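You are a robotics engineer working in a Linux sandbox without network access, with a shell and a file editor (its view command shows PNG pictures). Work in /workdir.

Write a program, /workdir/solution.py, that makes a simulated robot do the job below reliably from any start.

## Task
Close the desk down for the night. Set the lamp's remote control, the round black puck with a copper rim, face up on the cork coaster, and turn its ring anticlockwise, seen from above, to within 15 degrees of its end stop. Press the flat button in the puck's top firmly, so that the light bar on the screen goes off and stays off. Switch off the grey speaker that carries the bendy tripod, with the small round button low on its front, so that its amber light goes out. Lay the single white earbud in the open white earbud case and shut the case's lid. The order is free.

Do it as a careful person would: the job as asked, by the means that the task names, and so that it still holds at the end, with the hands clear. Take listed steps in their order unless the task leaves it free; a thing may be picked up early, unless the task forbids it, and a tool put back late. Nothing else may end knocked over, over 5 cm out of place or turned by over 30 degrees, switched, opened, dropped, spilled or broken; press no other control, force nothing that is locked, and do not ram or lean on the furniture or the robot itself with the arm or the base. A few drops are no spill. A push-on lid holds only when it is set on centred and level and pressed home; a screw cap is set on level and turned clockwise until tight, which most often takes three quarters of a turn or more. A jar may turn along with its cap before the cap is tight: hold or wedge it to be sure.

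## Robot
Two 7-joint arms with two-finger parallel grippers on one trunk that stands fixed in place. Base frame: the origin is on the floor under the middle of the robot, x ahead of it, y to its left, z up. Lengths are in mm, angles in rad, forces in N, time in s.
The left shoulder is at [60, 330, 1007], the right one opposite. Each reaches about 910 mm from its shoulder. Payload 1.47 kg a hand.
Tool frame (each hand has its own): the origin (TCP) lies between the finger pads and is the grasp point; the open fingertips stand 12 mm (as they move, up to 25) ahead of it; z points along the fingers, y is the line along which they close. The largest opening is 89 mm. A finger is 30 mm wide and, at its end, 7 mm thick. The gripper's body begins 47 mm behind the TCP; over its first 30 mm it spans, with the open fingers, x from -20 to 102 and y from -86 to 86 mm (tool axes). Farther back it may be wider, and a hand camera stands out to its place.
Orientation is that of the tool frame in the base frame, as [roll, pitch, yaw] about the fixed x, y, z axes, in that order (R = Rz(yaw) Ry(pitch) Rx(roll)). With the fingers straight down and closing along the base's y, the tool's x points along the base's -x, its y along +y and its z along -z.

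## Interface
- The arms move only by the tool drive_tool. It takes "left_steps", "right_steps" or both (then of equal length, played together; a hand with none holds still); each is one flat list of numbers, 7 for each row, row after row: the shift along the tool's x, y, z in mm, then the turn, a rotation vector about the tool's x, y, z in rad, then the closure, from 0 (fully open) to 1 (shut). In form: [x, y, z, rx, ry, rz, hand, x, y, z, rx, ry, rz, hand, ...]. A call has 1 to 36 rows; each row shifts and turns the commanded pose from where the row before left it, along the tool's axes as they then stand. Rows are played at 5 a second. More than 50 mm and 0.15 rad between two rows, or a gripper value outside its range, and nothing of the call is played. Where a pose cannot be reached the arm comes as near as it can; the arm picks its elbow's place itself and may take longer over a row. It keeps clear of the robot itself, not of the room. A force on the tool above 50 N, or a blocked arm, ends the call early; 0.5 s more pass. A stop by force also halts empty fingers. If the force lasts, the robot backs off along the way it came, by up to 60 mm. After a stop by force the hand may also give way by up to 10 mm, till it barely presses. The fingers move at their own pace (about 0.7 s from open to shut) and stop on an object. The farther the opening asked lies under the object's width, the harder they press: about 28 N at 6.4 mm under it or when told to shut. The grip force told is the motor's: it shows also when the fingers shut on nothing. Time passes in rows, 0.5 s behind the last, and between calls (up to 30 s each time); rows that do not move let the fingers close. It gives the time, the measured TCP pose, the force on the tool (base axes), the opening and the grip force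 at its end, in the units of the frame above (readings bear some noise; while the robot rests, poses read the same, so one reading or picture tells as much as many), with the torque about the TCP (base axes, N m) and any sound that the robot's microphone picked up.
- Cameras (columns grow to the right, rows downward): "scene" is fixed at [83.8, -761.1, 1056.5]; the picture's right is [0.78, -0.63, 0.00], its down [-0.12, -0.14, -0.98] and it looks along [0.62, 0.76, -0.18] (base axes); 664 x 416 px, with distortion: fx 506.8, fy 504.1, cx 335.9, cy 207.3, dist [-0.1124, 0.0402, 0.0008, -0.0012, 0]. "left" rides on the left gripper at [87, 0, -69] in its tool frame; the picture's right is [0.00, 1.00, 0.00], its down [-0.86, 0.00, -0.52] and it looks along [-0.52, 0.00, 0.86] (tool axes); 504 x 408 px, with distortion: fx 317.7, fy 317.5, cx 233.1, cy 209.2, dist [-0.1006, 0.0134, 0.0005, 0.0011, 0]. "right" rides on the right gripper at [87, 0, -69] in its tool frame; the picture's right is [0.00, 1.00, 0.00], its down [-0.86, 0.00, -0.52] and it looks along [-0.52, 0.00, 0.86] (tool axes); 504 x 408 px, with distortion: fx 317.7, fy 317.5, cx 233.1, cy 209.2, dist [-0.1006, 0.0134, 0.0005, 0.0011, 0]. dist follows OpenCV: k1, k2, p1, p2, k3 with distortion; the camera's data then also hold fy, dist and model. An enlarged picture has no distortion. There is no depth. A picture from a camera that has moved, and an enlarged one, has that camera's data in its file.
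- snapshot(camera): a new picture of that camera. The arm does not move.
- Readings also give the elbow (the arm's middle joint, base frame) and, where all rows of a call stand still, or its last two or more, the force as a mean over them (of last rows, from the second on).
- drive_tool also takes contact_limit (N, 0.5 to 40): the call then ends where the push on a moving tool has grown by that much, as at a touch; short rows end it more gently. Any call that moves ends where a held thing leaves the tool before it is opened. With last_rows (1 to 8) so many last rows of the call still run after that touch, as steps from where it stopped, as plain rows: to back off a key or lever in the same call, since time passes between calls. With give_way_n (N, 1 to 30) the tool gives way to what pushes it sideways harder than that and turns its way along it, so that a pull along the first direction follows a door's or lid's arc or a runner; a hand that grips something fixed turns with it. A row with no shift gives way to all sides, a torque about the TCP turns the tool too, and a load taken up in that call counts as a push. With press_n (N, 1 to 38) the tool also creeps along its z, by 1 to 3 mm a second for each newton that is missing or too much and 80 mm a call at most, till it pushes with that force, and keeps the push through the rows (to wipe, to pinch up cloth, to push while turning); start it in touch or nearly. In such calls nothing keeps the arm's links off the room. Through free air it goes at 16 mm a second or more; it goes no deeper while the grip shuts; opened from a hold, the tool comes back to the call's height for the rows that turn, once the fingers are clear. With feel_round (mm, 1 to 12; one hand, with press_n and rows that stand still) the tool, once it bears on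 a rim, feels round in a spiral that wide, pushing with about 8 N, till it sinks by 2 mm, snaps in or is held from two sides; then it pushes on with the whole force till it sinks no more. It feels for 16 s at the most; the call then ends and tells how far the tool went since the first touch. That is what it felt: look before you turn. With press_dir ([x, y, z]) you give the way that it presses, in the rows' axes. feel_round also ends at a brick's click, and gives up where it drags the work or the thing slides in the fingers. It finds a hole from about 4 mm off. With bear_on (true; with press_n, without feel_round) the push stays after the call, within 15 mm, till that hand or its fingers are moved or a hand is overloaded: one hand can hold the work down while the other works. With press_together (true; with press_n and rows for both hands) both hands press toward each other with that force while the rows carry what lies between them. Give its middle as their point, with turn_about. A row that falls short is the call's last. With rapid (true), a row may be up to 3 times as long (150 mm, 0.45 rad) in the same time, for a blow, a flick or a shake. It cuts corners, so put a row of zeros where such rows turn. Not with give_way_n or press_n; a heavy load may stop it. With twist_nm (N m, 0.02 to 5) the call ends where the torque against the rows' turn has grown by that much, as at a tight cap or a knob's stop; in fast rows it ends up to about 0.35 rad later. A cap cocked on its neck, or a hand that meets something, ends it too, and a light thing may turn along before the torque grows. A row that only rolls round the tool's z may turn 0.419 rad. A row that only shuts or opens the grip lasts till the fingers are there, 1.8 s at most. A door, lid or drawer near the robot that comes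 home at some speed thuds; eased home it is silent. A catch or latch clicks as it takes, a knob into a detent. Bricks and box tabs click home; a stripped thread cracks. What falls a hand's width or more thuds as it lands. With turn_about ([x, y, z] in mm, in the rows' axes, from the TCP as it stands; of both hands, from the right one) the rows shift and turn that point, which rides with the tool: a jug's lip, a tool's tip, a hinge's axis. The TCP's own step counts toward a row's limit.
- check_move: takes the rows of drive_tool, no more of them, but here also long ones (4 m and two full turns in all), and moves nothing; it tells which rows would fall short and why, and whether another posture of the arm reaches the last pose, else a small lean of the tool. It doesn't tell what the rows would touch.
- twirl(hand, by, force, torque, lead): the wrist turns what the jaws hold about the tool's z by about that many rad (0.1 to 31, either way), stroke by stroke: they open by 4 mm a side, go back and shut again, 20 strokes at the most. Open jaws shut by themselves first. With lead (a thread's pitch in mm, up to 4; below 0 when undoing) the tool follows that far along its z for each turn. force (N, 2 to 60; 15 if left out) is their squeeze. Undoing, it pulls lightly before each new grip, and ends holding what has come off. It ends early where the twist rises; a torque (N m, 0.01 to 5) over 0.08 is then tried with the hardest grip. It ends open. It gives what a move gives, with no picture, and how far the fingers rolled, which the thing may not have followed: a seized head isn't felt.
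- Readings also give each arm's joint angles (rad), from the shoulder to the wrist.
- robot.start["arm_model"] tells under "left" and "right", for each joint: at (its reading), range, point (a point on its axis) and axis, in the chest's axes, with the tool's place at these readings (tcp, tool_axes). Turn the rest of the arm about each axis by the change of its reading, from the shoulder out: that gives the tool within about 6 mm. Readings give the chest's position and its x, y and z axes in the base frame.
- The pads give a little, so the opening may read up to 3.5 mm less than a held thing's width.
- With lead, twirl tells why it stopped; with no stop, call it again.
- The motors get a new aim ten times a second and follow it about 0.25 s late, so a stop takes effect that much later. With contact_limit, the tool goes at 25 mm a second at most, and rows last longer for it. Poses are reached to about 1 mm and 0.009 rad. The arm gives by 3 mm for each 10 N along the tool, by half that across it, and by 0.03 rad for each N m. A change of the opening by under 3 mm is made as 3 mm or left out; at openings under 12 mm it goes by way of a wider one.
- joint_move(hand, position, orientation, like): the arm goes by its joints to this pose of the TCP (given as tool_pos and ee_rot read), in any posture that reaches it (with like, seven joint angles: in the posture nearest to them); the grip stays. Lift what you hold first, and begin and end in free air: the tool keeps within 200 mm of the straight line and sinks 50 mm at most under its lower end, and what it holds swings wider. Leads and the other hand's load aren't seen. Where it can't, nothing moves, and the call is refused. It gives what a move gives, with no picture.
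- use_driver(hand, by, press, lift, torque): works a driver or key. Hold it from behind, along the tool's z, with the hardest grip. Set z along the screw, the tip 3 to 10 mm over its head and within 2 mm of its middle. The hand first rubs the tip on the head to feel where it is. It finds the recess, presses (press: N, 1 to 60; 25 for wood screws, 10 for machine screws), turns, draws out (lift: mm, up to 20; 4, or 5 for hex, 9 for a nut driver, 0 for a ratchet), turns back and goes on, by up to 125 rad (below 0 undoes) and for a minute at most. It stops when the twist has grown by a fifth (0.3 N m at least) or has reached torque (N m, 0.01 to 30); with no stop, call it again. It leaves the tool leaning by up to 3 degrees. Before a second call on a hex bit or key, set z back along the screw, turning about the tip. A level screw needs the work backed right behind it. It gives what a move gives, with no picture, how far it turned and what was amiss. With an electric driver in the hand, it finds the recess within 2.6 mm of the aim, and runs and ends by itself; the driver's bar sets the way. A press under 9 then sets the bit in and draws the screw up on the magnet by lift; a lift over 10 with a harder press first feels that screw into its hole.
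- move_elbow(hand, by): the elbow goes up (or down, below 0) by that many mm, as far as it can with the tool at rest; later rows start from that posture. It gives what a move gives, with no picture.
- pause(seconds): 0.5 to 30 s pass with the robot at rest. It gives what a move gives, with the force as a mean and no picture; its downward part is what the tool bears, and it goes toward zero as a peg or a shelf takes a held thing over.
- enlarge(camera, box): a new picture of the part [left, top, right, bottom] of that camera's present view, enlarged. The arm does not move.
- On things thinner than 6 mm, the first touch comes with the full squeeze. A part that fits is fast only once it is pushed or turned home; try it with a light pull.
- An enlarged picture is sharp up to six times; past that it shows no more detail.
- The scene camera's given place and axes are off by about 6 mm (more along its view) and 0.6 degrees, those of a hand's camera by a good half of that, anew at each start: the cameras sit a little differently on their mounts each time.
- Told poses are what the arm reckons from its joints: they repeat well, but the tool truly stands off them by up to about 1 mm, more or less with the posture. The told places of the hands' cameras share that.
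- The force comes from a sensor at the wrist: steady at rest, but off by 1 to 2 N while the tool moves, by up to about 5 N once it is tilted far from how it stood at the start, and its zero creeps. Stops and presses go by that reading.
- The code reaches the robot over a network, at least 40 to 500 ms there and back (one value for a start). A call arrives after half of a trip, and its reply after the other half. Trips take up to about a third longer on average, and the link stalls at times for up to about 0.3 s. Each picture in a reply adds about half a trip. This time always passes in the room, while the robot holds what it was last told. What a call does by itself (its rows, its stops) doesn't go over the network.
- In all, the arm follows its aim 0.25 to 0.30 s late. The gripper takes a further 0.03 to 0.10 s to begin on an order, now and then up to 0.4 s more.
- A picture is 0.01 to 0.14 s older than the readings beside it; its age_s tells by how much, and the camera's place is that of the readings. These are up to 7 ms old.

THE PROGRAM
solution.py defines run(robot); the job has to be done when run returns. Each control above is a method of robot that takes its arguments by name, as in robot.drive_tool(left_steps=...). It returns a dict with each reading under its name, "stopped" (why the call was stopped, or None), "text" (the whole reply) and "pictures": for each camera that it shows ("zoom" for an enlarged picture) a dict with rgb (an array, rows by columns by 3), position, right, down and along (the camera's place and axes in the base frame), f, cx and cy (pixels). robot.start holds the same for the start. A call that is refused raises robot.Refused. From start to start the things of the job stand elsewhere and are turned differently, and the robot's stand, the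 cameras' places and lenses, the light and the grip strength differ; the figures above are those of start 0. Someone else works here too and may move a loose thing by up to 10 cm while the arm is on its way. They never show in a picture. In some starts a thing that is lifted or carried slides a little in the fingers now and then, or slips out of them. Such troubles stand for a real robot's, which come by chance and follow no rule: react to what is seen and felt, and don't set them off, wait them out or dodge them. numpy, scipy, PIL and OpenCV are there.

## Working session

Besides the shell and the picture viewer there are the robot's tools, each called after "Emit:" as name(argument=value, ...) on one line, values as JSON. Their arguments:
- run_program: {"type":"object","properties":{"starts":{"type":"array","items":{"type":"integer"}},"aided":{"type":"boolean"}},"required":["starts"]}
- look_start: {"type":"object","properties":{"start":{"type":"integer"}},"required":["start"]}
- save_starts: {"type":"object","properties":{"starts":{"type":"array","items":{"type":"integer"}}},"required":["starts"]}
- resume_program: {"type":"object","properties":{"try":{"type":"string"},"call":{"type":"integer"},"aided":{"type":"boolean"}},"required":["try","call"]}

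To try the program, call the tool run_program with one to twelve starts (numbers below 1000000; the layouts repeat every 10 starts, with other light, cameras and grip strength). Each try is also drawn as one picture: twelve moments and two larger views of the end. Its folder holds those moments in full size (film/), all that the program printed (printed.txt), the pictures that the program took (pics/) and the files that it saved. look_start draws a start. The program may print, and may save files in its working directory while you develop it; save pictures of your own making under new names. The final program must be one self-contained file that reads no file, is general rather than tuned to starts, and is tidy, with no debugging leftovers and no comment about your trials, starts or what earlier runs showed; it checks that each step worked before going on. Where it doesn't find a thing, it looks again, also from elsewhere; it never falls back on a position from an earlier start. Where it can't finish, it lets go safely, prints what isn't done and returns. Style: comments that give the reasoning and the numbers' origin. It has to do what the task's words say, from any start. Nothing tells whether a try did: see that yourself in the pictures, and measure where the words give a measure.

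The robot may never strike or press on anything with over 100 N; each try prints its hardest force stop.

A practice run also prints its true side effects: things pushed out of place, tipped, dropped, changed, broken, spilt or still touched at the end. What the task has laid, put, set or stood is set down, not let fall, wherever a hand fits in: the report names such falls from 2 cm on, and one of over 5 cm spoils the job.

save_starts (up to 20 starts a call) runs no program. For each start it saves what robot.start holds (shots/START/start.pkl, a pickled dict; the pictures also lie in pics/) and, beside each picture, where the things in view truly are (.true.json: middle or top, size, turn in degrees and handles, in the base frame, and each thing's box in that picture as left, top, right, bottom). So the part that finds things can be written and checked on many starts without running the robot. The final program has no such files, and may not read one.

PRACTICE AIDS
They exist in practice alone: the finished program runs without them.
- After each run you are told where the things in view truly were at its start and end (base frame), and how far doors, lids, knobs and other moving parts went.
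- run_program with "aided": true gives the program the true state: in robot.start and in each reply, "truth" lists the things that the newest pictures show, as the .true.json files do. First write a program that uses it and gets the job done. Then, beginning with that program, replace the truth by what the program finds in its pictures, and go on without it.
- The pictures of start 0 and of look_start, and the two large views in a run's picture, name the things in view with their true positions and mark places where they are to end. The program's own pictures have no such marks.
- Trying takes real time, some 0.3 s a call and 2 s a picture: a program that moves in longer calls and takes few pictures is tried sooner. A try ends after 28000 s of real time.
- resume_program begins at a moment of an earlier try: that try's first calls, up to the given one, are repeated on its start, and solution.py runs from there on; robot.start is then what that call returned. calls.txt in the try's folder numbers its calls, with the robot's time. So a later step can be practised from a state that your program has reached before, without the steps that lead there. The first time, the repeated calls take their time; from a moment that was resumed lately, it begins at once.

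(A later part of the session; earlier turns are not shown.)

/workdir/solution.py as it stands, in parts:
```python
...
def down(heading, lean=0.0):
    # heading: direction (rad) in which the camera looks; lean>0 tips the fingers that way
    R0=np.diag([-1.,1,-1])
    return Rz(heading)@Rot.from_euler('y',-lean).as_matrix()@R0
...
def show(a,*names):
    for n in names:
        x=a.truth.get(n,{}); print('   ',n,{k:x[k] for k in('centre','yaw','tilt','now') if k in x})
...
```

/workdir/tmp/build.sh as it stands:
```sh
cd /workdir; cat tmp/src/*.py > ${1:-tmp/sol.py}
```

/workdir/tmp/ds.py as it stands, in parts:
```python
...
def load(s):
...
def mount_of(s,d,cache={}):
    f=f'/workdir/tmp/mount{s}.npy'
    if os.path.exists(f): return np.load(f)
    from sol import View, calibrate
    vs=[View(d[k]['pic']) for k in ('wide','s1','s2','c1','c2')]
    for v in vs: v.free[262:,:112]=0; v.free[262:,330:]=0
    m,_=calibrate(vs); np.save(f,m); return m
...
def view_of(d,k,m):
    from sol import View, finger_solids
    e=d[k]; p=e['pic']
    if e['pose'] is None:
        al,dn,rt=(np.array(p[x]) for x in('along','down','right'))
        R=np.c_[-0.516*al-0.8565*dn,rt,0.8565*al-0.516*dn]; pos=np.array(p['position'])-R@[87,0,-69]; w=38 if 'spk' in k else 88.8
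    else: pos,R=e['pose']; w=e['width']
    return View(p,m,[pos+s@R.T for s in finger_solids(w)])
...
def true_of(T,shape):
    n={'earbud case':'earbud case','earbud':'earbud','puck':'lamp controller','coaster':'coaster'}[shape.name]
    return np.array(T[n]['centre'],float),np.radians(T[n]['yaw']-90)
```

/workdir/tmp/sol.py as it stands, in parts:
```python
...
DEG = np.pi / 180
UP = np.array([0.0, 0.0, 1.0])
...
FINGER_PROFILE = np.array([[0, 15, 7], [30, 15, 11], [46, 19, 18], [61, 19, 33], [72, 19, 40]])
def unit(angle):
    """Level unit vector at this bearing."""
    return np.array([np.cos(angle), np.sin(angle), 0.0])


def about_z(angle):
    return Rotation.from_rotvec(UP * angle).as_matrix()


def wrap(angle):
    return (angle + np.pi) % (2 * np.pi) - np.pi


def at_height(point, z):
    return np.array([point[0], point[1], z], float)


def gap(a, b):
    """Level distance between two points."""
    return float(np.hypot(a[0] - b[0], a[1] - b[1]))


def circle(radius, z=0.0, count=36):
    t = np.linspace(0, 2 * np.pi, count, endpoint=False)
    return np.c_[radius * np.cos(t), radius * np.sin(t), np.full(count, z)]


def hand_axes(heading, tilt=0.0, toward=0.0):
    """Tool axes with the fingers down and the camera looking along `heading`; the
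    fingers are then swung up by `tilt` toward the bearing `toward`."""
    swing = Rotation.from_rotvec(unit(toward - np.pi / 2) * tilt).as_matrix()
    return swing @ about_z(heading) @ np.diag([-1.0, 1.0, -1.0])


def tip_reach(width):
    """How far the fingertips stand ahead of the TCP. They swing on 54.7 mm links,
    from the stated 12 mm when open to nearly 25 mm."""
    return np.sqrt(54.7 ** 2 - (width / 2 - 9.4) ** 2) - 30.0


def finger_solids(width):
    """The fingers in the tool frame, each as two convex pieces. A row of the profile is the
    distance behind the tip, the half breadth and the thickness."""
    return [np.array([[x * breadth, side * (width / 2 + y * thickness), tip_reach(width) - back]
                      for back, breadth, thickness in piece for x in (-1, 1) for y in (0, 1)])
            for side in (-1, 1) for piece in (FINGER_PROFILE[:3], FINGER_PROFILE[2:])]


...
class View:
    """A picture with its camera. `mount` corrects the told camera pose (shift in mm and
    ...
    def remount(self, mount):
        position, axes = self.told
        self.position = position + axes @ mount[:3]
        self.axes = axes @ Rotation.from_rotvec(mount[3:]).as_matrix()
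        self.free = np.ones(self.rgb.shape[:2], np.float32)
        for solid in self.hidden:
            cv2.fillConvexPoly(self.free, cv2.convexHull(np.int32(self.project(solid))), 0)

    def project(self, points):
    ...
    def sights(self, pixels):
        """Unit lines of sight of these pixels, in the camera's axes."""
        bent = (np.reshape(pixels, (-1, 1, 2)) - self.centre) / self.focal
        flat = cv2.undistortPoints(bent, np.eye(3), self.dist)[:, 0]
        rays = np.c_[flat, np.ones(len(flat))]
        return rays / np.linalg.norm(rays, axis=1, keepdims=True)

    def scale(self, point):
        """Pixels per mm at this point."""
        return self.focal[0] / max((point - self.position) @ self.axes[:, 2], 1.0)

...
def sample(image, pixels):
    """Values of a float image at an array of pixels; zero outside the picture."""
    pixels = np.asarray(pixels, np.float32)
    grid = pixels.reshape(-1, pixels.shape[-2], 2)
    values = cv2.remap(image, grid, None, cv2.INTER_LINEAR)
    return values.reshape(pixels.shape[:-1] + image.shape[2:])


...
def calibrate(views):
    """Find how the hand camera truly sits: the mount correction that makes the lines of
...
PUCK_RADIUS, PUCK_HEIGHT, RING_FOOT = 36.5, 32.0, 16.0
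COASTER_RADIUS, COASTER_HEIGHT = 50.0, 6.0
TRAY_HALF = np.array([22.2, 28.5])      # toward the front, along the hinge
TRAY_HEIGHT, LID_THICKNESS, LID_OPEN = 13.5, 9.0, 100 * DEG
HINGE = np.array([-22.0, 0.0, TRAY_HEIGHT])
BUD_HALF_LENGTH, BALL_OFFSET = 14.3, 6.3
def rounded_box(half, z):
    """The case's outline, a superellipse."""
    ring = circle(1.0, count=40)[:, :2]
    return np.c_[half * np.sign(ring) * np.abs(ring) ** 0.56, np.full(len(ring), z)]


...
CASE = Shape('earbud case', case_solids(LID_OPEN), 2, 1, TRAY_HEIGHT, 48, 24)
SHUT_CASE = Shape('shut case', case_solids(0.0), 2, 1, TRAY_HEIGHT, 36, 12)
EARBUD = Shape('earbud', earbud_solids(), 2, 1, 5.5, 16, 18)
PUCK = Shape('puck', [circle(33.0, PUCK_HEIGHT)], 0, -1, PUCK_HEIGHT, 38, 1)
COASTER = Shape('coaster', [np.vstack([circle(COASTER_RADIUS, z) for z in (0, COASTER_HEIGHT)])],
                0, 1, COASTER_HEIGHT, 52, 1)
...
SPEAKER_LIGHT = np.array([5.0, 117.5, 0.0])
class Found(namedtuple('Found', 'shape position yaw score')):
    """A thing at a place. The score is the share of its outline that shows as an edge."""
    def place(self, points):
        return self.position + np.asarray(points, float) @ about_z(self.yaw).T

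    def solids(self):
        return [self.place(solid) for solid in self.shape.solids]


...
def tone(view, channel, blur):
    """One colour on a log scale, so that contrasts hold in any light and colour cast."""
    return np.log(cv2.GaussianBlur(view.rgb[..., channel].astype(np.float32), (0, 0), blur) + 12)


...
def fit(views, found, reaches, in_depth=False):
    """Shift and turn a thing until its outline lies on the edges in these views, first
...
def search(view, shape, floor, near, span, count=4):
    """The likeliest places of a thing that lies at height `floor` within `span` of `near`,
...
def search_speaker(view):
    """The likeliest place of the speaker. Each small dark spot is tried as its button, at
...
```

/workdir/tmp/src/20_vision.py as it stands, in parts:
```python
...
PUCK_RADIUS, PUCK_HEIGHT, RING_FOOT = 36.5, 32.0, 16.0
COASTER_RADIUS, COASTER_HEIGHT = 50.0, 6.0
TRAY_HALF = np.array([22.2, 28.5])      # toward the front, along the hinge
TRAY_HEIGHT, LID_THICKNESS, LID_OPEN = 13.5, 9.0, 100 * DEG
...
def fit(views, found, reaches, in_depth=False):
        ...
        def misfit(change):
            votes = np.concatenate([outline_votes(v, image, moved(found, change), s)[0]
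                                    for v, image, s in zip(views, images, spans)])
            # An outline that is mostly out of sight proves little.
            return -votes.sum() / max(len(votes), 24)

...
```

View /workdir/tmp/m.png

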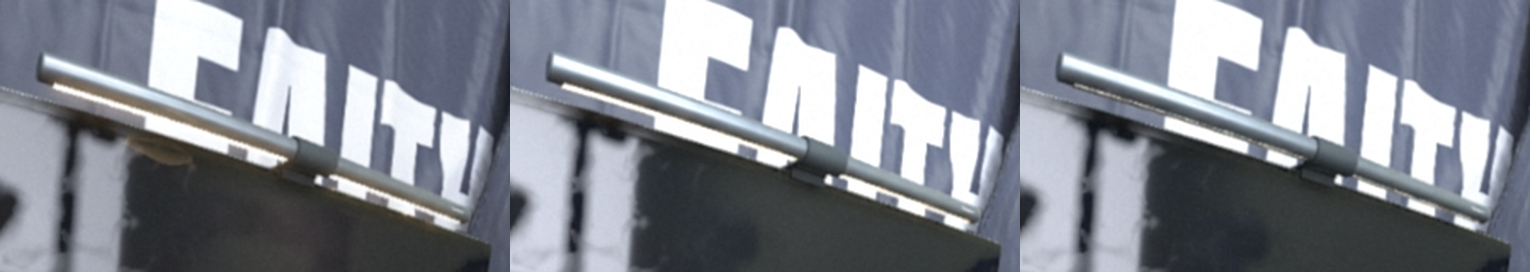

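```bash
cd /workdir; cat > tmp/src/25_readings.py <<'E'


# ---------------------------------------------------------------- reading states

def surface_height(points):
    """The height of the desk top: the level shared by the largest area of features (by
    area and not by count, or the keyboard would win)."""
    cells = {}
    for point in points[points[:, 2] > 400]:
        cells.setdefault((point[0] // 30, point[1] // 30), []).append(point[2])
    levels = np.array([np.median(cell) for cell in cells.values()])
    alike = np.abs(levels[:, None] - levels) < 4
    return np.median(levels[alike[alike.sum(1).argmax()]])


def ring_travel(view, puck):
    """How far the ring can still turn anticlockwise, up to a half turn; None if the puck's
    face does not show. The ring carries a white mark, 23 to 31 mm from the middle, and the
    button a word that stays with the base. At the end stop the mark is in line with it."""
    image = tone(view, 1, 0.8)
    top = puck.position + UP * PUCK_HEIGHT
    spokes = np.stack([top + circle(radius, count=360) for radius in (25, 27, 29)])
    around = sample(image, view.project(spokes)).mean(0)
    # Against its own flanks, since the lamp's glare lies broadly on the ring.
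    mark = around - np.maximum(np.roll(around, 8), np.roll(around, -8))
    ticks = np.arange(-9, 9.1, 0.25)
    spots = ticks[:, None] + 1j * ticks
    patch = sample(image, view.project(top + np.dstack([spots.real, spots.imag, 0 * spots.real])))
    ink = cv2.morphologyEx(patch, cv2.MORPH_TOPHAT, np.ones((17, 17), np.uint8))
    ink = np.maximum(ink - 0.4 * ink.max(), 0) * (np.abs(spots) < 9)
    spots -= np.average(spots, weights=ink + 1e-9)
    moment = np.sum(ink * spots ** 2)
    if mark.max() < 0.25 or abs(moment) <= 0.5 * np.sum(ink * np.abs(spots) ** 2):
        return None
    pointer = np.angle(np.sum(np.maximum(mark - mark.max() / 2, 0)
                              * np.exp(1j * np.arange(360) * DEG)))
    # A reading just short of zero is the stop, not a half turn to go.
    return (np.angle(moment) / 2 - pointer + 10 * DEG) % np.pi - 10 * DEG


def speaker_lit(view, speaker):
    """Lit, the indicator is brighter than the grey front above it; out, it is nearly black."""
    patch = SPEAKER_LIGHT + circle(1.5, count=8)[:, ::-1]
    light, front = sample(tone(view, 0, 1.0),
                          view.project(speaker.place([patch, patch + UP * 16]))).mean(1)
    return light > front


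def dark_streak(lit, now):
    """The length in pixels of the longest streak above the camera's level that glowed in the
    view `lit` and is dark `now`. The light bar's strip is the only such thing up there."""
    before, after = (tone(view, 0, 0.7) for view in (lit, now))
    rows, columns = np.indices(before.shape)
    rays = lit.sights(np.dstack([columns, rows])) @ lit.axes.T
    overhead = rays[:, 2].reshape(before.shape) > 0.1
    fall = before - after
    fall -= np.median(fall[overhead])        # the camera sets its own exposure
    gone = np.uint8(overhead & (fall > 0.35) & (before > np.log(190)))
    _, _, boxes, _ = cv2.connectedComponentsWithStats(cv2.dilate(gone, np.ones((5, 5), np.uint8)))
    return np.hypot(boxes[1:, 2], boxes[1:, 3]).max(initial=0)
E
cat > tmp/src/30_hand.py <<'E'


# ---------------------------------------------------------------- the hands

class Unfinished(Exception):
    """A step cannot be carried out; the message tells why."""


class Hand:
    """One arm with its gripper and camera. Poses are (TCP position, tool axes)."""

    def __init__(self, robot, side):
        self.robot, self.side = robot, side
        self.told = dict(robot.start)
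        self.joints = {k: np.array(v, float) for k, v in robot.start['arm_model'][side].items()}
        self.chest = np.array(robot.start['chest position'], float)
        self.chest_axes = np.array(robot.start['chest axes'], float).T
        self.shoulder = self.chest + self.chest_axes @ self.joints['point'][0]
        self.mount = np.zeros(6)
        self.closure = 0.0
        self.stopped = None
        self.clicked = False

    @property
    def position(self):
        return np.array(self.told[self.side + '_tool_pos'], float)

    @property
    def axes(self):
        return Rotation.from_euler('xyz', self.told[self.side + '_ee_rot']).as_matrix()

    @property
    def width(self):
        return self.told[self.side + '_width']

    def note(self, reply):
        self.told.update(reply)
        self.stopped = reply['stopped']
        self.clicked |= 'click' in str(reply.get('heard'))
        return reply

    # -- seeing

    def look(self, holding=()):
        picture = self.note(self.robot.snapshot(camera=self.side))['pictures'][self.side]
        fingers = [self.position + s @ self.axes.T for s in finger_solids(self.width)]
        return View(picture, self.mount, fingers + list(holding))

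    def look_closer(self, view, point, radius):
        """An enlarged picture of what lies within `radius` of a point in the present view."""
        size = np.array(view.rgb.shape[1::-1])
        half = np.minimum(radius * view.scale(point) / size[1], 0.5) * size
        middle = np.clip(view.project(point), half, size - half)
        box = [int(v) for v in np.r_[middle - half, middle + half]]
        picture = self.robot.enlarge(camera=self.side, box=box)['pictures']['zoom']
        return View(picture, self.mount, view.hidden)

    # -- moving

    def play(self, rows, **options):
        """Play rows of shift and turn, until one call is stopped."""
        for first in range(0, len(rows), 36):
            steps = [float(v) for row in rows[first:first + 36] for v in (*row, self.closure)]
            self.note(self.robot.drive_tool(**{self.side + '_steps': steps}, **options))
            if self.stopped:
                break

    def follow(self, poses, step=35.0, **options):
        """Go in straight lines through these poses, by `step` mm a row at most."""
        rows, (position, axes) = [], (self.position, self.axes)
        for goal, goal_axes in poses:
            turn = Rotation.from_matrix(axes.T @ goal_axes).as_rotvec()
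            count = int(max(np.linalg.norm(goal - position) / step, np.linalg.norm(turn) / 0.13)) + 1
            for k in range(count):
                now = axes @ Rotation.from_rotvec(turn * k / count).as_matrix()
                rows.append(np.r_[now.T @ (goal - position), turn] / count)
            position, axes = goal, goal_axes
        self.play(rows, **options)

    def is_at(self, position, axes, tolerance):
        turn = Rotation.from_matrix(self.axes.T @ axes).magnitude()
        return np.linalg.norm(self.position - position) < tolerance and turn < tolerance * 0.015

    def move(self, position, axes=None, step=35.0):
        """Go straight to a pose. Rows count from the commanded pose, which a push leaves
        off the true one, so what remains is made up in a second go."""
        axes = self.axes if axes is None else axes
        for _ in range(3):
            self.follow([(position, axes)], step)
            if self.stopped:
                raise Unfinished(f'the arm was stopped: {self.stopped}')
            if self.is_at(position, axes, 1.3):
                return
        if not self.is_at(position, axes, 4.0):
            raise Unfinished('a place is out of reach')

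    def feel(self, goal, limit, step):
        """Go toward `goal` until something pushes back by `limit` N; True if it did. A stop
        acts 0.25 s late, so short rows keep the touch light (2 mm rows: 8 N at most)."""
        self.follow([(goal, self.axes)], step, contact_limit=limit)
        return bool(self.stopped)

    def open_to(self, width):
        closure = float(np.clip(1 - width / FULL_WIDTH, 0, 1))
        if closure != self.closure:
            self.closure = closure
            self.play([np.zeros(6)])

    def forward(self, angles):
        """The tool pose at these joint angles."""
        joints, turn, shift = self.joints, np.eye(3), np.zeros(3)
        turns = Rotation.from_rotvec(joints['axis'] * (angles - joints['at'])[:, None]).as_matrix()
        for point, own in zip(joints['point'], turns):
            shift = shift + turn @ (point - own @ point)
            turn = turn @ own
        return (self.chest + self.chest_axes @ (turn @ joints['tcp'] + shift),
                self.chest_axes @ turn @ joints['tool_axes'].T)

    def bearing(self, position):
        return np.arctan2(*(position - self.shoulder)[1::-1])

    def posture(self, position, axes):
        """Joint angles for a pose, with the elbow up, untwisted and away from the limits."""
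        low, high = self.joints['range'].T

        def cost(q):
            reached, reached_axes = self.forward(q)
            turn = Rotation.from_matrix(reached_axes.T @ axes).as_rotvec()
            cramped = np.maximum(0, np.maximum(q - high, low - q) + 0.4)
            return np.r_[(reached - position) / 2, 200 * turn, q[2], 0.3 * q[4], 3 * cramped]

        swing = self.bearing(position) * np.sign(self.joints['axis'][0][2])
        return min((least_squares(cost, [swing, 0.4, 0, 1.6, 0, 0.8, roll], bounds=(low, high))
                    for roll in (-2, 0, 2)), key=lambda r: r.cost).x

    def swing(self, position, axes):
        """Change to a pose by the joints, which leaves the arm in a known, roomy posture.
        The tool's way is not straight, so both ends have to be in free air."""
        try:
            self.note(self.robot.joint_move(
                hand=self.side, position=position.tolist(), like=self.posture(position, axes).tolist(),
                orientation=Rotation.from_matrix(axes).as_euler('xyz').tolist()))
        except self.robot.Refused:
            self.move(position, axes)
        if self.stopped:
            raise Unfinished(f'the arm was stopped: {self.stopped}')

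    def roll(self, position, heading):
        """The wrist's roll for an upright hand: zero with the camera on the far side."""
        return wrap(heading - self.bearing(position) - np.pi)
E
cat > tmp/src/40_job.py <<'E'


# ---------------------------------------------------------------- room for the hand

def finger_room(points, position, heading, width):
    """The level distance from these points to the upright hand's fingers, taken as one
    block that widens upward. It holds for the way down as well."""
    local = (points - position) @ about_z(heading)
    above = local[:, 2] + tip_reach(width)
    breadth, thickness = (np.interp(above, FINGER_PROFILE[:, 0], FINGER_PROFILE[:, k])
                          for k in (1, 2))
    along, across = np.abs(local[:, 0]) - breadth, np.abs(local[:, 1]) - width / 2 - thickness
    distance = np.where((along > 0) & (across > 0), np.hypot(along, across),
                        np.maximum(along, across))
    return distance[above > -3].min(initial=50.0)


def cheapest(choices, failure):
    """The choice with the lowest cost out of (cost, choice) pairs."""
    if not choices:
        raise Unfinished(failure)
    return min(choices, key=lambda pair: pair[0])[1]


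# ---------------------------------------------------------------- the job

class Job:
    """The right hand does the work; the left one only holds its camera on the light bar.
    Every step is a loop of looking and acting, which ends when the look shows it done."""

    def __init__(self, robot):
        self.robot = robot
        self.hand, self.watcher = Hand(robot, 'right'), Hand(robot, 'left')
        self.known = {}             # the last sighting of each loose thing
        self.close_up = None        # the enlarged view behind the last sighting
        self.mat = None             # the height of the desk mat
        self.speaker = self.speaker_view = self.lamp_lit = None

    # -- getting about

    def headroom(self, position, axes):
        """How far the hand stays in front of the speaker, and of the screen, which stands
        some 60 mm farther back than the speaker's button."""
        offsets = position + HAND_CORNERS @ axes.T - self.speaker.position
        return -max((offsets @ unit(self.speaker.yaw)).max(), offsets[:, 0].max() - 60)

    def fits(self, position, heading):
        """Whether the upright hand can stand here: the last joint ends at 175 degrees."""
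        return (abs(self.hand.roll(position, heading)) < 155 * DEG
                and self.headroom(position, hand_axes(heading)) > 12)

    def free_air(self, position):
        """The nearest place where the hand can turn over without meeting anything."""
        return np.array([min(position[0], self.speaker.position[0] - 150), position[1],
                         max(position[2], self.mat + TRAVEL_HEIGHT)])

    def travel(self, position, axes):
        """Take the empty hand to a pose: up, over everything on the desk, and down."""
        hand = self.hand
        if hand.is_at(position, axes, 2.0):
            return
        leave, arrive = self.free_air(hand.position), self.free_air(position)
        above = at_height(position, min(arrive[2], max(position[2], self.mat + HOVER_HEIGHT)))
        if Rotation.from_matrix(hand.axes.T @ axes).magnitude() > 0.1:
            if not hand.is_at(leave, hand.axes, 10.0):
                hand.follow([(at_height(hand.position, leave[2]), hand.axes), (leave, hand.axes)])
            hand.swing(arrive, axes)
        elif hand.position[2] < above[2] - 2:
            hand.move(at_height(hand.position, above[2]))
        if above[2] > position[2]:
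            hand.move(above, axes)
        hand.move(position, axes)

    def let_go(self):
        """Set down whatever the hand still holds, and rise."""
        hand = self.hand
        if hand.closure == 1.0 and hand.width > 3:
            hand.feel(at_height(hand.position, self.mat + 15), 2.5, 2)
            hand.open_to(hand.width + 12)
        if hand.position[2] < self.mat + HOVER_HEIGHT:
            hand.follow([(at_height(hand.position, self.mat + HOVER_HEIGHT), hand.axes)], 15)
        hand.follow([(self.free_air(hand.position), hand.axes)])

    # -- finding things

    def survey(self):
        """Look the desk over, and from the same pictures learn how the camera sits."""
        hand = self.hand
        self.watcher.closure = 1.0
        self.watcher.move(np.array([430.0, 330.0, 1100.0]))
        self.watcher.swing(*LAMP_LOOKOUT)
        self.lamp_lit = self.watcher.look()
        views = []
        for pose in (SPEAKER_LOOKOUTS[0], *DESK_LOOKOUTS[:2]):
            hand.swing(*pose)
            views.append(hand.look())
        self.recalibrate(views)
        self.find_speaker(views[0])
        # Views from both sides and from close above tell the mount's shift from its turn.
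        middle = self.speaker.position * [1, 0, 0] + [-160, -140, self.mat]
        for heading in (100 * DEG, 260 * DEG):
            axes = hand_axes(heading, 12 * DEG)
            self.travel(middle - axes @ (CAMERA_AT + 290 * CAMERA_ALONG), axes)
            views.append(hand.look())
        views += [self.look_down(middle + [-20, side, 0]) for side in (110, -20, -130)]
        self.recalibrate(views)
        self.speaker = fit([self.speaker_view], self.speaker, (3.0, 1.5), in_depth=True)
        for shape in (CASE, EARBUD, COASTER, PUCK):
            best = max((found for view in views[1:3] for found in self.scan(view, shape)),
                       key=lambda found: found.score, default=None)
            if best:
                self.known[shape.name] = best
        if PUCK.name in self.known:
            puck = fit(views[1:], self.known[PUCK.name], (2.0, 1.0), in_depth=True)
            if puck.score > SURE and abs(puck.position[2] - self.mat) < 6:
                self.mat = puck.position[2]
        debug('survey', self.hand.mount, self.mat, self.speaker, *self.known.values())

    def recalibrate(self, views):
        self.hand.mount, points = calibrate(views)
        self.mat = surface_height(points)
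        for view in views:
            view.remount(self.hand.mount)

    def find_speaker(self, view):
        """The speaker with the tripod stands at the desk's right end, and the lookouts face
        that end, so that its twin on the left is out of the picture."""
        for pose in (*SPEAKER_LOOKOUTS[1:], None):
            found = max(search_speaker(view), key=lambda f: f.score)
            if found.score > SURE:
                self.speaker, self.speaker_view = found, view
                return
            if pose:
                self.hand.swing(*pose)
                view = self.hand.look()
        raise Unfinished('the speaker was not found')

    def floor(self, shape, position):
        """The height of what a thing lies on. The case is mostly on the bare desk, 3 mm
        under the mat; from straight above, that little changes nothing."""
        coaster = self.known.get(COASTER.name)
        if shape is not COASTER and coaster and gap(position, coaster.position) < COASTER_RADIUS:
            return self.mat + COASTER_HEIGHT
        return self.mat - 3 * (shape is CASE or shape is SHUT_CASE)

    def scan(self, view, shape):
        """The likely places of a thing anywhere in a view of the desk."""
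        sight = view.axes[:, 2]
        middle = view.position + sight * (self.mat - view.position[2]) / sight[2]
        return [found for found in search(view, shape, self.mat, middle, 260)
                if found.score > LIKELY]

    def look_down(self, point):
        """A view from 230 mm straight above a point, or as near to that as there is room."""
        position = at_height(point, self.mat + 235) - LOOK_DOWN @ CAMERA_AT
        position[0] -= max(0, 30 - self.headroom(position, LOOK_DOWN))
        self.travel(position, LOOK_DOWN)
        self.hand.open_to(FULL_WIDTH)
        return self.hand.look()

    def inspect(self, shape, near):
        """The thing's exact place if it lies within 130 mm of `near`, which covers being
        moved by 10 cm; else None."""
        for _ in range(2):
            view = self.look_down(near)
            found = max(search(view, shape, self.floor(shape, near), near, 130),
                        key=lambda f: f.score, default=None)
            if not found or found.score < LIKELY:
                return None
            near, offset = found.position, gap(found.position, near)
            if offset < 40:
                break
        self.close_up = self.hand.look_closer(view, near + UP * shape.level, shape.radius + 16)
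        found = found._replace(position=at_height(near, self.floor(shape, near)))
        found = fit([self.close_up], found, (2.0, 0.8))
        debug('inspect', found)
        if found.score < SURE:
            return None
        self.known[shape.name] = found
        return found

    def locate(self, shape):
        """Find a thing afresh: where it was last seen, then from each lookout in turn."""
        def leads():
            if shape.name in self.known:
                yield self.known[shape.name]
            for pose in DESK_LOOKOUTS:
                self.travel(*pose)
                yield from self.scan(self.hand.look(), shape)[:2]

        for lead in leads():
            found = self.inspect(shape, lead.position)
            if found:
                return found
        raise Unfinished(f'the {shape.name} was not found')

    def still_there(self, found, holding=()):
        """A last look from where the hand is, as someone may have moved the thing."""
        again = fit([self.hand.look(holding)], found, (2.5, 1.5))
        debug('still there', again, gap(again.position, found.position))
        return again.score > LIKELY and gap(again.position, found.position) < 6

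    def obstacles(self, *shapes):
        """Points all over those of these things that have been seen."""
        bodies = {PUCK.name: [circle(PUCK_RADIUS, PUCK_HEIGHT, 72)]}
        return np.vstack([np.zeros((0, 3))] + [
            self.known[shape.name].place(solid) for shape in shapes if shape.name in self.known
            for solid in bodies.get(shape.name, shape.solids)])

    def carry(self, poses):
        """Take the held thing through these poses; False if it slips out on the way."""
        held = self.hand.width
        self.hand.follow(poses, 15)
        return not self.hand.stopped and self.hand.width > held / 2

    # -- the earbud

    def lay_earbud(self):
        doubted = False
        for attempt in range(TRIES + 1):
            case = self.locate(CASE)
            if self.earbud_in_tray(case):
                return
            if attempt == TRIES:
                raise Unfinished('the earbud would not stay in the case')
            bud = self.locate(EARBUD)
            position, heading, opening = self.plan_pinch(bud)
            self.travel(at_height(position, self.mat + HOVER_HEIGHT), hand_axes(heading))
            self.hand.open_to(opening)
            # The lid may hide the earbud from here, so a doubt counts only once in a row.
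            doubted = not doubted and not self.still_there(bud)
            if not doubted and self.pinch(position):
                self.put_in_tray(case, heading, (bud.position - position) @ unit(heading))
            self.let_go()

    def earbud_in_tray(self, case):
        """Whether the close-up of the case shows the earbud within the tray's walls."""
        for bud in search(self.close_up, EARBUD, case.position[2] + 3, case.position, 16)[:1]:
            bud = fit([self.close_up], bud, (0.8,))
            local = (np.vstack(bud.solids()) - case.position) @ about_z(case.yaw)
            inside = np.all(np.abs(local[:, :2]) < TRAY_HALF - 1.5)
            debug('in tray', bud, inside, np.abs(local[:, :2]).max(0))
            return bud.score > 0.35 and inside
        return False

    def plan_pinch(self, bud):
        """Where and how to take the earbud by its ball. Best is square to the stem and in
        the middle of the fingers; near the lid or the puck the hand turns or shifts aside."""
        obstacles, choices = self.obstacles(CASE, PUCK), []
        ball = bud.place([-BALL_OFFSET, 0, 0])
        for turn, end, shift, opening in itertools.product(
                (0, -15, 15, -30, 30), (0, 180), (4, 8, 0, -4, -8), (30, 24)):
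            if opening < 30 and abs(turn) > 15:
                continue                    # a finger would come down on the stem
            position = ball + shift * unit(bud.yaw + turn * DEG) + UP * tip_reach(opening)
            heading = bud.yaw + (turn + end) * DEG
            if self.fits(position, heading):
                room = finger_room(obstacles, position, heading, opening)
                cost = (-min(room, 6) + abs(turn) / 25 + abs(shift - 4) / 6 + (opening < 30)
                        + abs(self.hand.roll(position, heading)) / 10)
                choices += [(cost, (position, heading, opening))] * int(room > 0)
        return cheapest(choices, 'there is no room for the fingers round the earbud')

    def pinch(self, position):
        """Feel for the surface with the fingertips, rise a little and close on the earbud."""
        hand = self.hand
        hand.move(position + UP * 35)
        if not hand.feel(position + UP * 8, 3, 4):
            hand.feel(position - UP * 8, 2.5, 1.5)
        debug('pinch touch', hand.position - position)
        if hand.position[2] > position[2] + 14:
            return False
        hand.follow([(hand.position + UP * 1.5, hand.axes)])
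        hand.open_to(0)
        debug('pinch', hand.width, hand.position - position)
        if hand.width < 4:
            hand.open_to(24)
        return hand.width < 20

    def plan_release(self, case, ahead):
        """The hand's pose over the tray, for an earbud whose middle is `ahead` mm along the
        heading. The fingers have to clear the lid, and should pass inside the rim."""
        lid = case.solids()[1]
        rim = case.place(rounded_box(TRAY_HALF - 2.5, TRAY_HEIGHT))
        choices = []
        for turn, slack in itertools.product(range(0, 360, 10), (0, -1.5, 1.5, -3, 3)):
            heading = case.yaw + turn * DEG
            position = case.position + (slack - ahead) * unit(heading) + UP * (4 + tip_reach(14))
            room = finger_room(lid, position, heading, RELEASE_WIDTH)
            if room > 2 and self.fits(position, heading):
                snug = np.clip(finger_room(rim, position, heading, RELEASE_WIDTH), -3, 2)
                cost = (-min(room, 6) - snug + abs(slack) / 3
                        + abs(self.hand.roll(position, heading)) / 5)
                choices.append((cost, (position, heading)))
        return cheapest(choices, 'there is no room for the fingers in the case')

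    def plan_route(self, heading, goal, goal_heading, obstacles):
        """Poses for a low carry, so that a slip is only a short fall: the shortest way round
        the obstacles, with the wrist turned on the first leg. Over them, if there is none."""
        start = at_height(self.hand.position, goal[2])
        rolls = (self.hand.roll(start, heading), self.hand.roll(goal, goal_heading))

        def pose(position, share):
            return position, self.hand.bearing(position) + np.pi + np.interp(share, (0, 1), rolls)

        def leg(a, b, first, last):
            return [pose(a + (b - a) * t, first + (last - first) * t) for t in np.linspace(0, 1, 13)]

        def room(route):
            return min(min(finger_room(obstacles, p, h, 14), self.headroom(p, hand_axes(h)) - 8)
                       for p, h in route)

        needed = min(6, room([pose(start, 0), pose(goal, 1)]) - 1)
        corners = [goal + point for radius in (25, 50, 75, 105) for point in circle(radius, count=16)]
        for corner in sorted(corners, key=lambda c: gap(start, c) + 1.05 * gap(c, goal)):
            route = leg(start, corner, 0, 1) + leg(corner, goal, 1, 1)
            if room(route) > needed:
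                break
        else:
            start, high = (at_height(p, self.mat + HOVER_HEIGHT) for p in (start, goal))
            route = leg(start, high, 0, 1) + [pose(goal, 1)]
        return [(position, hand_axes(heading)) for position, heading in route]

    def put_in_tray(self, case, heading, ahead):
        hand = self.hand
        position, goal_heading = self.plan_release(case, ahead)
        # 22 mm up, the earbud passes over the cable, the keyboard and the tray's rim.
        over = at_height(position, self.mat + 22 + tip_reach(14))
        route = self.plan_route(heading, over, goal_heading, self.obstacles(CASE, PUCK))
        debug('route', route[0][0], route[12][0], route[-1][0], heading / DEG, goal_heading / DEG, ahead)
        if not self.carry(route):
            return
        hand.move(*route[-1])
        if not self.still_there(case):
            now = self.inspect(CASE, case.position) if False else None
        hand.feel(position - UP * 8, 2, 1.5)
        debug('tray touch', hand.position - position, hand.width)
        hand.follow([(hand.position + UP * 1.2, hand.axes)])
        hand.open_to(RELEASE_WIDTH)

    def shut_lid(self):
        """Push the lid over from behind with the shut fingers, along its arc."""
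        hand = self.hand
        case, doubted = self.known[CASE.name], False
        for _ in range(TRIES):
            # The fingertips' leading edge runs 34 mm from the hinge, well inside the lid's
            # 44 mm, and starts 9 mm behind the open lid. Magnets take the last 15 degrees.
            arc = [[-25, 0, 34]] + [34 * np.array([np.cos(a), 0, np.sin(a)])
                                    for a in np.linspace(90, 30, 7) * DEG]
            edge = case.place(HINGE + arc) + UP * tip_reach(0)
            choices = []
            for turn in np.arange(0, 360, 15) * DEG:
                lead = 15 * abs(np.cos(turn)) + 7 * abs(np.sin(turn))
                path = edge - lead * unit(case.yaw)
                if all(self.fits(p, case.yaw + turn) for p in path[[0, -1]]):
                    cost = abs(np.sin(2 * turn)) + abs(hand.roll(path[0], case.yaw + turn)) / 10
                    choices.append((cost, (path, hand_axes(case.yaw + turn))))
            path, axes = cheapest(choices, 'there is no room for the hand behind the lid')
            self.travel(at_height(path[0], self.mat + HOVER_HEIGHT), axes)
            hand.open_to(0)
            doubted = not doubted and not self.still_there(case)
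            if not doubted:
                hand.clicked = False
                hand.move(path[0], axes, 10)
                hand.follow([(p, axes) for p in path[1:]], 3)
                hand.feel(path[-1] - UP * 14, 3, 1.5)
                top = hand.position[2] - tip_reach(0) - case.position[2]
                debug('lid', hand.clicked, top)
                self.let_go()
                if self.inspect(SHUT_CASE, case.position) and (
                        hand.clicked or top < TRAY_HEIGHT + LID_THICKNESS + 2):
                    del self.known[CASE.name]
                    return
            case = self.locate(CASE)
        raise Unfinished('the lid would not shut')

    def put_earbud_away(self):
        self.lay_earbud()
        self.shut_lid()

    # -- the speaker

    def switch_speaker_off(self):
        hand = self.hand
        for attempt in range(TRIES + 1):
            # Nearly level, and turned 30 degrees to the left of the speaker's depth.
            bearing = self.speaker.yaw + 30 * DEG
            axes = hand_axes(bearing + np.pi, 80 * DEG, bearing)
            self.travel(self.speaker.position - 140 * axes[:, 2], axes)
            hand.open_to(BRACE_WIDTH)
            view = hand.look_closer(hand.look(), self.speaker.place([5, 50, 10]), 85)
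            views = [view] if attempt else [view, self.speaker_view]
            speaker = fit(views, self.speaker, (4.0, 2.0, 1.0), in_depth=True)
            debug('speaker', speaker, speaker_lit(view, speaker))
            if speaker.score < LIKELY:
                hand.swing(*SPEAKER_LOOKOUTS[0])
                self.find_speaker(hand.look())
                continue
            self.speaker = speaker
            if not speaker_lit(view, speaker):
                return
            if attempt < TRIES:
                self.press_speaker(axes)
        raise Unfinished("the speaker's light stays on")

    def press_speaker(self, axes):
        """The speaker, top-heavy with its tripod, rocks back sooner than its button gives. So
        the right finger steadies it by its side wall, 31 mm from the button, while the edge
        of the left finger presses."""
        hand, speaker = self.hand, self.speaker
        inward, left = unit(speaker.yaw), unit(speaker.yaw + np.pi / 2)
        edge = axes @ [11, np.sign(axes[:, 1] @ left) * BRACE_WIDTH / 2, tip_reach(BRACE_WIDTH)]
        ready = speaker.position - edge - 5 * inward - 8 * left
        hand.move(ready - 35 * inward, axes)
        try:
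            if hand.feel(ready, 2.5, 3) or not hand.feel(ready + 16 * left, 1.5, 1):
                return
            debug('braced', (hand.position + edge - speaker.position) @ np.c_[inward, left, UP])
            hand.clicked = False
            # Step by step to the click; 5 mm of gap, 2 of travel and 3 for what may be off.
            for k in range(9):
                hand.play([np.r_[axes.T @ (1.2 * inward + 0.15 * left), 0, 0, 0]])
                if hand.clicked or hand.stopped:
                    break
            debug('pressed', k, hand.clicked, hand.told['right_contact_force'])
            hand.play([np.r_[axes.T @ (-3 * inward + 0.3 * left), 0, 0, 0]] * 3)
        finally:
            hand.play([np.r_[axes.T @ (-6 * inward - 2 * left), 0, 0, 0]] * 6)

    # -- the lamp

    def grip_ring(self, puck, heading):
        """Close on the puck's ring alone, with the fingertips 3 mm above its base."""
        hand = self.hand
        position = puck.position + UP * (RING_FOOT + 3 + tip_reach(2 * PUCK_RADIUS))
        self.travel(at_height(position, self.mat + HOVER_HEIGHT), hand_axes(heading))
        hand.open_to(FULL_WIDTH)
        if not self.still_there(puck):
            return False
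        hand.move(position + UP * 20)
        if hand.feel(position, 4, 4):
            return False
        hand.open_to(0)
        debug('ring', hand.width, hand.position - position)
        if abs(hand.width - 2 * PUCK_RADIUS) > 5:
            hand.open_to(FULL_WIDTH)
        return hand.closure == 1.0

    def set_puck_on_coaster(self):
        hand = self.hand
        for attempt in range(TRIES + 1):
            coaster, puck = self.locate(COASTER), self.locate(PUCK)
            # The coaster's radius is 13.5 mm larger than the puck's.
            if gap(puck.position, coaster.position) < 8:
                return
            if attempt == TRIES:
                raise Unfinished('the puck would not stay on the coaster')
            grip = puck.position + UP * (RING_FOOT + 3 + tip_reach(2 * PUCK_RADIUS))
            obstacles = self.obstacles(CASE, SHUT_CASE)
            heading = cheapest(
                [(abs(hand.roll(grip, h)) - min(finger_room(obstacles, grip, h, FULL_WIDTH), 8), h)
                 for h in np.arange(0, 360, 15) * DEG
                 if self.fits(grip, h) and self.fits(coaster.position, h)],
                'there is no room for the hand at the puck')
            if self.grip_ring(puck, heading):
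                # 26 mm up, the puck passes over the coaster, the keyboard and the shut case.
                over = at_height(coaster.position, self.mat + 26 + grip[2] - puck.position[2])
                if self.carry([(at_height(grip, over[2]), hand.axes), (over, hand.axes)]):
                    hand.move(over)
                    held = [at_height(over, self.mat + 26) + np.vstack(
                        [circle(PUCK_RADIUS + 2, z) for z in (-6, PUCK_HEIGHT)])]
                    self.still_there(coaster, held)
                self.known[PUCK.name] = puck._replace(position=hand.position)
            self.let_go()

    def turn_ring(self):
        hand = self.hand
        for attempt in range(TRIES + 1):
            puck = self.locate(PUCK)
            travel = ring_travel(self.close_up, puck)
            debug('ring travel', travel and travel / DEG)
            if travel is None:
                raise Unfinished("the puck's face does not show")
            # Both ends of the half turn look alike, so it takes a turn to be sure of the stop.
            if attempt and travel < 6 * DEG:
                return
            if attempt == TRIES:
                raise Unfinished('the ring would not reach its stop')
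            # The stop cannot be felt: beyond it the light puck just turns along.
            turn = max(travel, 15 * DEG) + 4 * DEG
            if self.grip_ring(puck, hand.bearing(puck.position) + np.pi - turn / 2):
                rows = int(turn / (7 * DEG)) + 1
                # The push keeps the base from turning along before the stop.
                hand.play([np.r_[0, 0, 0, 0, 0, -turn / rows]] * rows + [np.zeros(6)] * 2, press_n=6)
                hand.open_to(FULL_WIDTH)
            self.let_go()

    def lamp_is_off(self):
        streak = dark_streak(self.lamp_lit, self.watcher.look())
        debug('streak', streak)
        return streak > 50

    def switch_lamp_off(self):
        hand = self.hand
        for attempt in range(TRIES + 1):
            if self.lamp_is_off():
                self.robot.pause(seconds=4)
                if self.lamp_is_off():
                    return
            if attempt == TRIES:
                raise Unfinished('the light bar stays on')
            puck = self.locate(PUCK)
            # The shut fingers are as broad as the button, so the tilted hand's edge presses.
            hand.open_to(0)
            touch = puck.position + UP * (PUCK_HEIGHT + 1) - LOOK_DOWN @ [-15, 0, tip_reach(0)]
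            hand.move(touch + UP * 25, LOOK_DOWN)
            hand.move(touch + UP * 6, LOOK_DOWN, 10)
            hand.clicked = False
            hand.feel(touch - UP * 12, 10, 1.2)
            debug('button', hand.clicked, hand.position - touch, hand.told['right_contact_force'])
            self.let_go()


def debug(*items):
    def short(x):
        if isinstance(x, Found):
            return f'[{x.shape.name} {np.round(x.position, 1)} {x.yaw / DEG:.0f} s={x.score:.2f}]'
        return np.round(x, 2) if isinstance(x, (np.ndarray, float)) else x
    print(*map(short, items))


def run(robot):
    job = Job(robot)
    job.survey()
    undone = []
    for name, step in (('earbud in its shut case', job.put_earbud_away),
                       ('speaker off', job.switch_speaker_off),
                       ('puck on the coaster', job.set_puck_on_coaster),
                       ('ring at its stop', job.turn_ring),
                       ('light bar off', job.switch_lamp_off)):
        try:
            step()
        except (Unfinished, robot.Refused) as trouble:
            undone.append(f'{name} ({trouble})')
            job.let_go()
    job.travel(*DESK_LOOKOUTS[0])
    print('Not done: ' + '; '.join(undone) if undone else 'The desk is closed down.')
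E
cat > tmp/src/35_const.py <<'E'


FULL_WIDTH, RELEASE_WIDTH, BRACE_WIDTH = 88.8, 20.0, 38.0
CAMERA_AT, CAMERA_ALONG = np.array([87.0, 0.0, -69.0]), np.array([-0.516, 0.0, 0.857])
HAND_CORNERS = np.array([[x, y * side, z] for x, y in ((-45, 45), (-20, 86), (20, 86), (102, 35))
                         for side in (-1, 1) for z in (-47, -110)], float)
LOOK_DOWN = hand_axes(np.pi, 31 * DEG)
TRAVEL_HEIGHT, HOVER_HEIGHT = 130.0, 90.0
LIKELY, SURE = 0.55, 0.78
TRIES = 5
LAMP_LOOKOUT = (np.array([520.0, 330.0, 960.0]), hand_axes(270 * DEG, 85 * DEG))
SPEAKER_LOOKOUTS = [(np.array(position, float), hand_axes(np.pi, tilt * DEG)) for position, tilt in
                    (((520, -300, 1030), 72), ((480, -400, 1030), 80), ((480, -200, 1030), 80))]
DESK_LOOKOUTS = [(np.array(position, float), hand_axes(np.pi, tilt * DEG)) for position, tilt in
                 (((500, -330, 1020), 38), ((500, -60, 1020), 38), ((580, -200, 1020), 38),
                  ((540, 60, 1020), 38))]
E
sh tmp/build.sh; sh tmp/build.sh solution.py; cd tmp; cat > t6.py <<'E'
from ds import *
from sol import *
for s in range(20,30):
    d=load(s); m=mount_of(s,d); T=d['spk']['truth']
    c,_=true_of(T,PUCK); v=view_of(d,'puck_top_z',m); f=fit([v],Found(PUCK,at_height(c,763),0,0),(3,1))
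    _,P=calibrate([view_of(d,k,np.zeros(6)) for k in ('wide','s1','s2')])
    vs=[view_of(d,k,np.zeros(6)) for k in ('wide','s1','s2','c1','c2','puck_top','coaster_top','case_top')]
    m2,P2=calibrate(vs); [x.remount(m2) for x in vs]
    g=fit(vs[1:],f,(2,1),True)
    # rivals of the earbud in close-ups
    riv=[]
    for k,n in(('case_top_z','earbud case'),('puck_top_z','lamp controller'),('coaster_top_z','coaster'),('bud_top_z','earbud')):
        v2=view_of(d,k,m)
        riv.append(max([fit([v2],x,(2,.8)).score for x in search(v2,EARBUD,763,np.array(T[n]['centre'],float),70,6) if gap(x.position,T['earbud']['centre'])>15]+[0]))
    print(s,'ring %.1f'%(ring_travel(v,f)/DEG),'level %.1f %.1f puck %.1f %.2f'%(surface_height(P),surface_height(P2),g.position[2],g.score),np.round(riv,2))
E
python t6.py
```

```text
20 ring 153.2 level 762.5 763.3 puck 761.9 0.92 [0.39 0.44 0.45 0.38]
21 ring 153.2 level 763.4 763.0 puck 762.1 0.91 [0.38 0.41 0.43 0.27]
22 ring 153.3 level 764.2 763.2 puck 762.5 0.80 [0.39 0.37 0.38 0.42]
23 ring 153.2 level 762.4 764.6 puck 762.9 0.93 [0.48 0.33 0.41 0.49]
24 ring 153.0 level 764.0 762.8 puck 762.5 0.89 [0.39 0.35 0.44 0.77]
25 ring 153.1 level 763.6 762.8 puck 762.2 0.85 [0.43 0.34 0.42 0.38]
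26 ring 153.5 level 761.0 764.1 puck 763.1 0.89 [0.42 0.4  0.38 0.24]
27 ring 153.4 level 767.3 765.0 puck 763.9 0.79 [0.47 0.45 0.48 0.74]
28 ring 153.9 level 760.8 762.0 puck 761.7 0.86 [0.39 0.37 0.36 0.29]
29 ring 153.3 level 764.3 764.6 puck 762.6 0.92 [0.43 0.34 0.47 0.43]
```

```bash
cd /workdir; cat > tmp/ed.py <<'E'
def edit(name,*pairs):
    p='/workdir/tmp/src/'+name; s=open(p).read()
    for a,b in pairs:
        assert s.count(a)==1,(s.count(a),a)
        s=s.replace(a,b)
    open(p,'w').write(s)
E
cd tmp; python - <<'E'
from ed import edit
edit('20_vision.py',("max(len(votes), 24)","max(len(votes), 20 * len(found.shape.solids))"))
edit('25_readings.py',('''    # A reading just short of zero is the stop, not a half turn to go.
    return (np.angle(moment) / 2 - pointer + 10 * DEG) % np.pi - 10 * DEG''','''    line = np.angle(moment) / 2 - 3 * DEG    # the L's foot and the T's bar skew the word LIGHT
    # A reading just short of zero is the stop, not a half turn to go.
    return (line - pointer + 10 * DEG) % np.pi - 10 * DEG'''))
edit('30_hand.py',('''    def note(self, reply):''','''    @property
    def holding(self):
        return self.closure == 1.0 and self.width > 4

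    def note(self, reply):'''),
('def look(self, holding=()):','def look(self, hidden=()):'),('list(holding)','list(hidden)'))
edit('40_job.py',
('''    def let_go(self):
        """Set down whatever the hand still holds, and rise."""
        hand = self.hand
        if hand.closure == 1.0 and hand.width > 3:
            hand.feel(at_height(hand.position, self.mat + 15), 2.5, 2)
            hand.open_to(hand.width + 12)
        if hand.position[2] < self.mat + HOVER_HEIGHT:
            hand.follow([(at_height(hand.position, self.mat + HOVER_HEIGHT), hand.axes)], 15)
        hand.follow([(self.free_air(hand.position), hand.axes)])
''','''    def rise(self):
        hand = self.hand
        if hand.position[2] < self.mat + HOVER_HEIGHT:
            hand.follow([(at_height(hand.position, self.mat + HOVER_HEIGHT), hand.axes)], 15)

    def set_down(self, opening):
        """Lower the held thing until something bears it, and open the fingers."""
        hand = self.hand
        hand.feel(at_height(hand.position, self.mat + 15), 2.5, 1.5)
        debug('set down', hand.position, hand.width, hand.stopped)
        # If it is the fingers that touch, they must not drag as they open.
        hand.follow([(hand.position + UP * 1.2, hand.axes)])
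        hand.open_to(opening)

    def give_up(self):
        """Put a thing that is still held back where it came from, and get clear."""
        if self.hand.holding:
            position, axes = self.taken_from
            self.travel(position + UP * 15, axes)
            self.set_down(self.hand.width + 12)
        self.rise()
'''),
('''        self.speaker = self.speaker_view = self.lamp_lit = None
''','''        self.speaker = self.speaker_view = self.lamp_lit = self.taken_from = None
'''),
('''    def look_down(self, point):''','''    def look_down(self, point, hidden=()):'''),
('''        position[0] -= max(0, 30 - self.headroom(position, LOOK_DOWN))
        self.travel(position, LOOK_DOWN)
        self.hand.open_to(FULL_WIDTH)
        return self.hand.look()
''','''        # Shut fingers hide the picture's lower middle, so then the point is kept above it.
        position[0] -= max(40 * self.hand.holding, 30 - self.headroom(position, LOOK_DOWN))
        self.travel(position, LOOK_DOWN)
        if not self.hand.holding:
            self.hand.open_to(FULL_WIDTH)
        return self.hand.look(hidden)
'''),
('''    def inspect(self, shape, near):''','''    def inspect(self, shape, near, hidden=()):'''),
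('''view = self.look_down(near)''','''view = self.look_down(near, hidden)'''),
('''    def locate(self, shape):''','''    def locate(self, shape, hidden=()):'''),
('''self.scan(self.hand.look(), shape)[:2]''','''self.scan(self.hand.look(hidden), shape)[:2]'''),
('''self.inspect(shape, lead.position)''','''self.inspect(shape, lead.position, hidden)'''),
('''def still_there(self, found, holding=()):''','''def still_there(self, found):'''),
('''self.hand.look(holding)''','''self.hand.look()'''),
('''        bodies = {PUCK.name: [circle(PUCK_RADIUS, PUCK_HEIGHT, 72)]}
''','''        bodies = {PUCK.name: [PUCK_BODY]}
'''),
('''        held = self.hand.width
        self.hand.follow(poses, 15)
        return not self.hand.stopped and self.hand.width > held / 2
''','''        hand = self.hand
        self.taken_from = (hand.position, hand.axes)
        hand.follow(poses, 15)
        debug('carried', hand.width, hand.stopped)
        if hand.holding and hand.stopped:
            raise Unfinished(f'the arm was stopped: {hand.stopped}')
        if hand.holding:
            hand.move(*poses[-1])
        return hand.holding
'''),
('''(bud.position - position) @ unit(heading))
            self.let_go()''','''(bud.position - position) @ unit(heading))
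            self.rise()'''),
('''        if hand.width < 4:
            hand.open_to(24)
        return hand.width < 20
''','''        if not 4 < hand.width < 20:
            hand.open_to(30)
        return hand.holding
'''),
('''        hand = self.hand
        position, goal_heading = self.plan_release(case, ahead)''','''        position, goal_heading = self.plan_release(case, ahead)'''),
('''        hand.move(*route[-1])
        if not self.still_there(case):
            now = self.inspect(CASE, case.position) if False else None
        hand.feel(position - UP * 8, 2, 1.5)
        debug('tray touch', hand.position - position, hand.width)
        hand.follow([(hand.position + UP * 1.2, hand.axes)])
        hand.open_to(RELEASE_WIDTH)
''','''        if not self.still_there(case):
            position, goal_heading = self.plan_release(self.locate(CASE), ahead)
            self.travel(at_height(position, over[2]), hand_axes(goal_heading))
        self.set_down(RELEASE_WIDTH)
'''),
('''                debug('lid', hand.clicked, top)
                self.let_go()''','''                debug('lid', hand.clicked, top)
                self.rise()'''),
('''            coaster, puck = self.locate(COASTER), self.locate(PUCK)
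''','''            puck = self.locate(PUCK)
            coaster = self.locate(COASTER, hidden=[puck.place(PUCK_BODY)])
'''),
('''                    hand.move(over)
                    held = [at_height(over, self.mat + 26) + np.vstack(
                        [circle(PUCK_RADIUS + 2, z) for z in (-6, PUCK_HEIGHT)])]
                    self.still_there(coaster, held)
                self.known[PUCK.name] = puck._replace(position=hand.position)
            self.let_go()''','''                    self.set_down(FULL_WIDTH)
                self.known[PUCK.name] = puck._replace(position=at_height(hand.position, self.mat))
            self.rise()'''),
('''                hand.open_to(FULL_WIDTH)
            self.let_go()''','''                hand.open_to(FULL_WIDTH)
            self.rise()'''),
('''hand.told['right_contact_force'])
            self.let_go()''','''hand.told['right_contact_force'])
            self.rise()'''),
('''            job.let_go()''','''            job.give_up()'''),
('''        hand.open_to(0)
        debug('ring',''','''        hand.open_to(0)
        self.taken_from = (hand.position, hand.axes)
        debug('ring','''),
('''        debug('pinch', hand.width,''','''        self.taken_from = (hand.position, hand.axes)
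        debug('pinch', hand.width,'''),
('''        self.taken_from = (hand.position, hand.axes)
        hand.follow(poses, 15)''','''        hand.follow(poses, 15)'''),
)
edit('20_vision.py',('''COASTER_RADIUS, COASTER_HEIGHT = 50.0, 6.0
''','''PUCK_BODY = np.vstack([circle(PUCK_RADIUS, z, 72) for z in (0, PUCK_HEIGHT)])
COASTER_RADIUS, COASTER_HEIGHT = 50.0, 6.0
'''))
E
sh build.sh; sh build.sh solution.py; python -m pyflakes ../solution.py 2>&1 | head
```

```text
python3.13: No module named pyflakes
```

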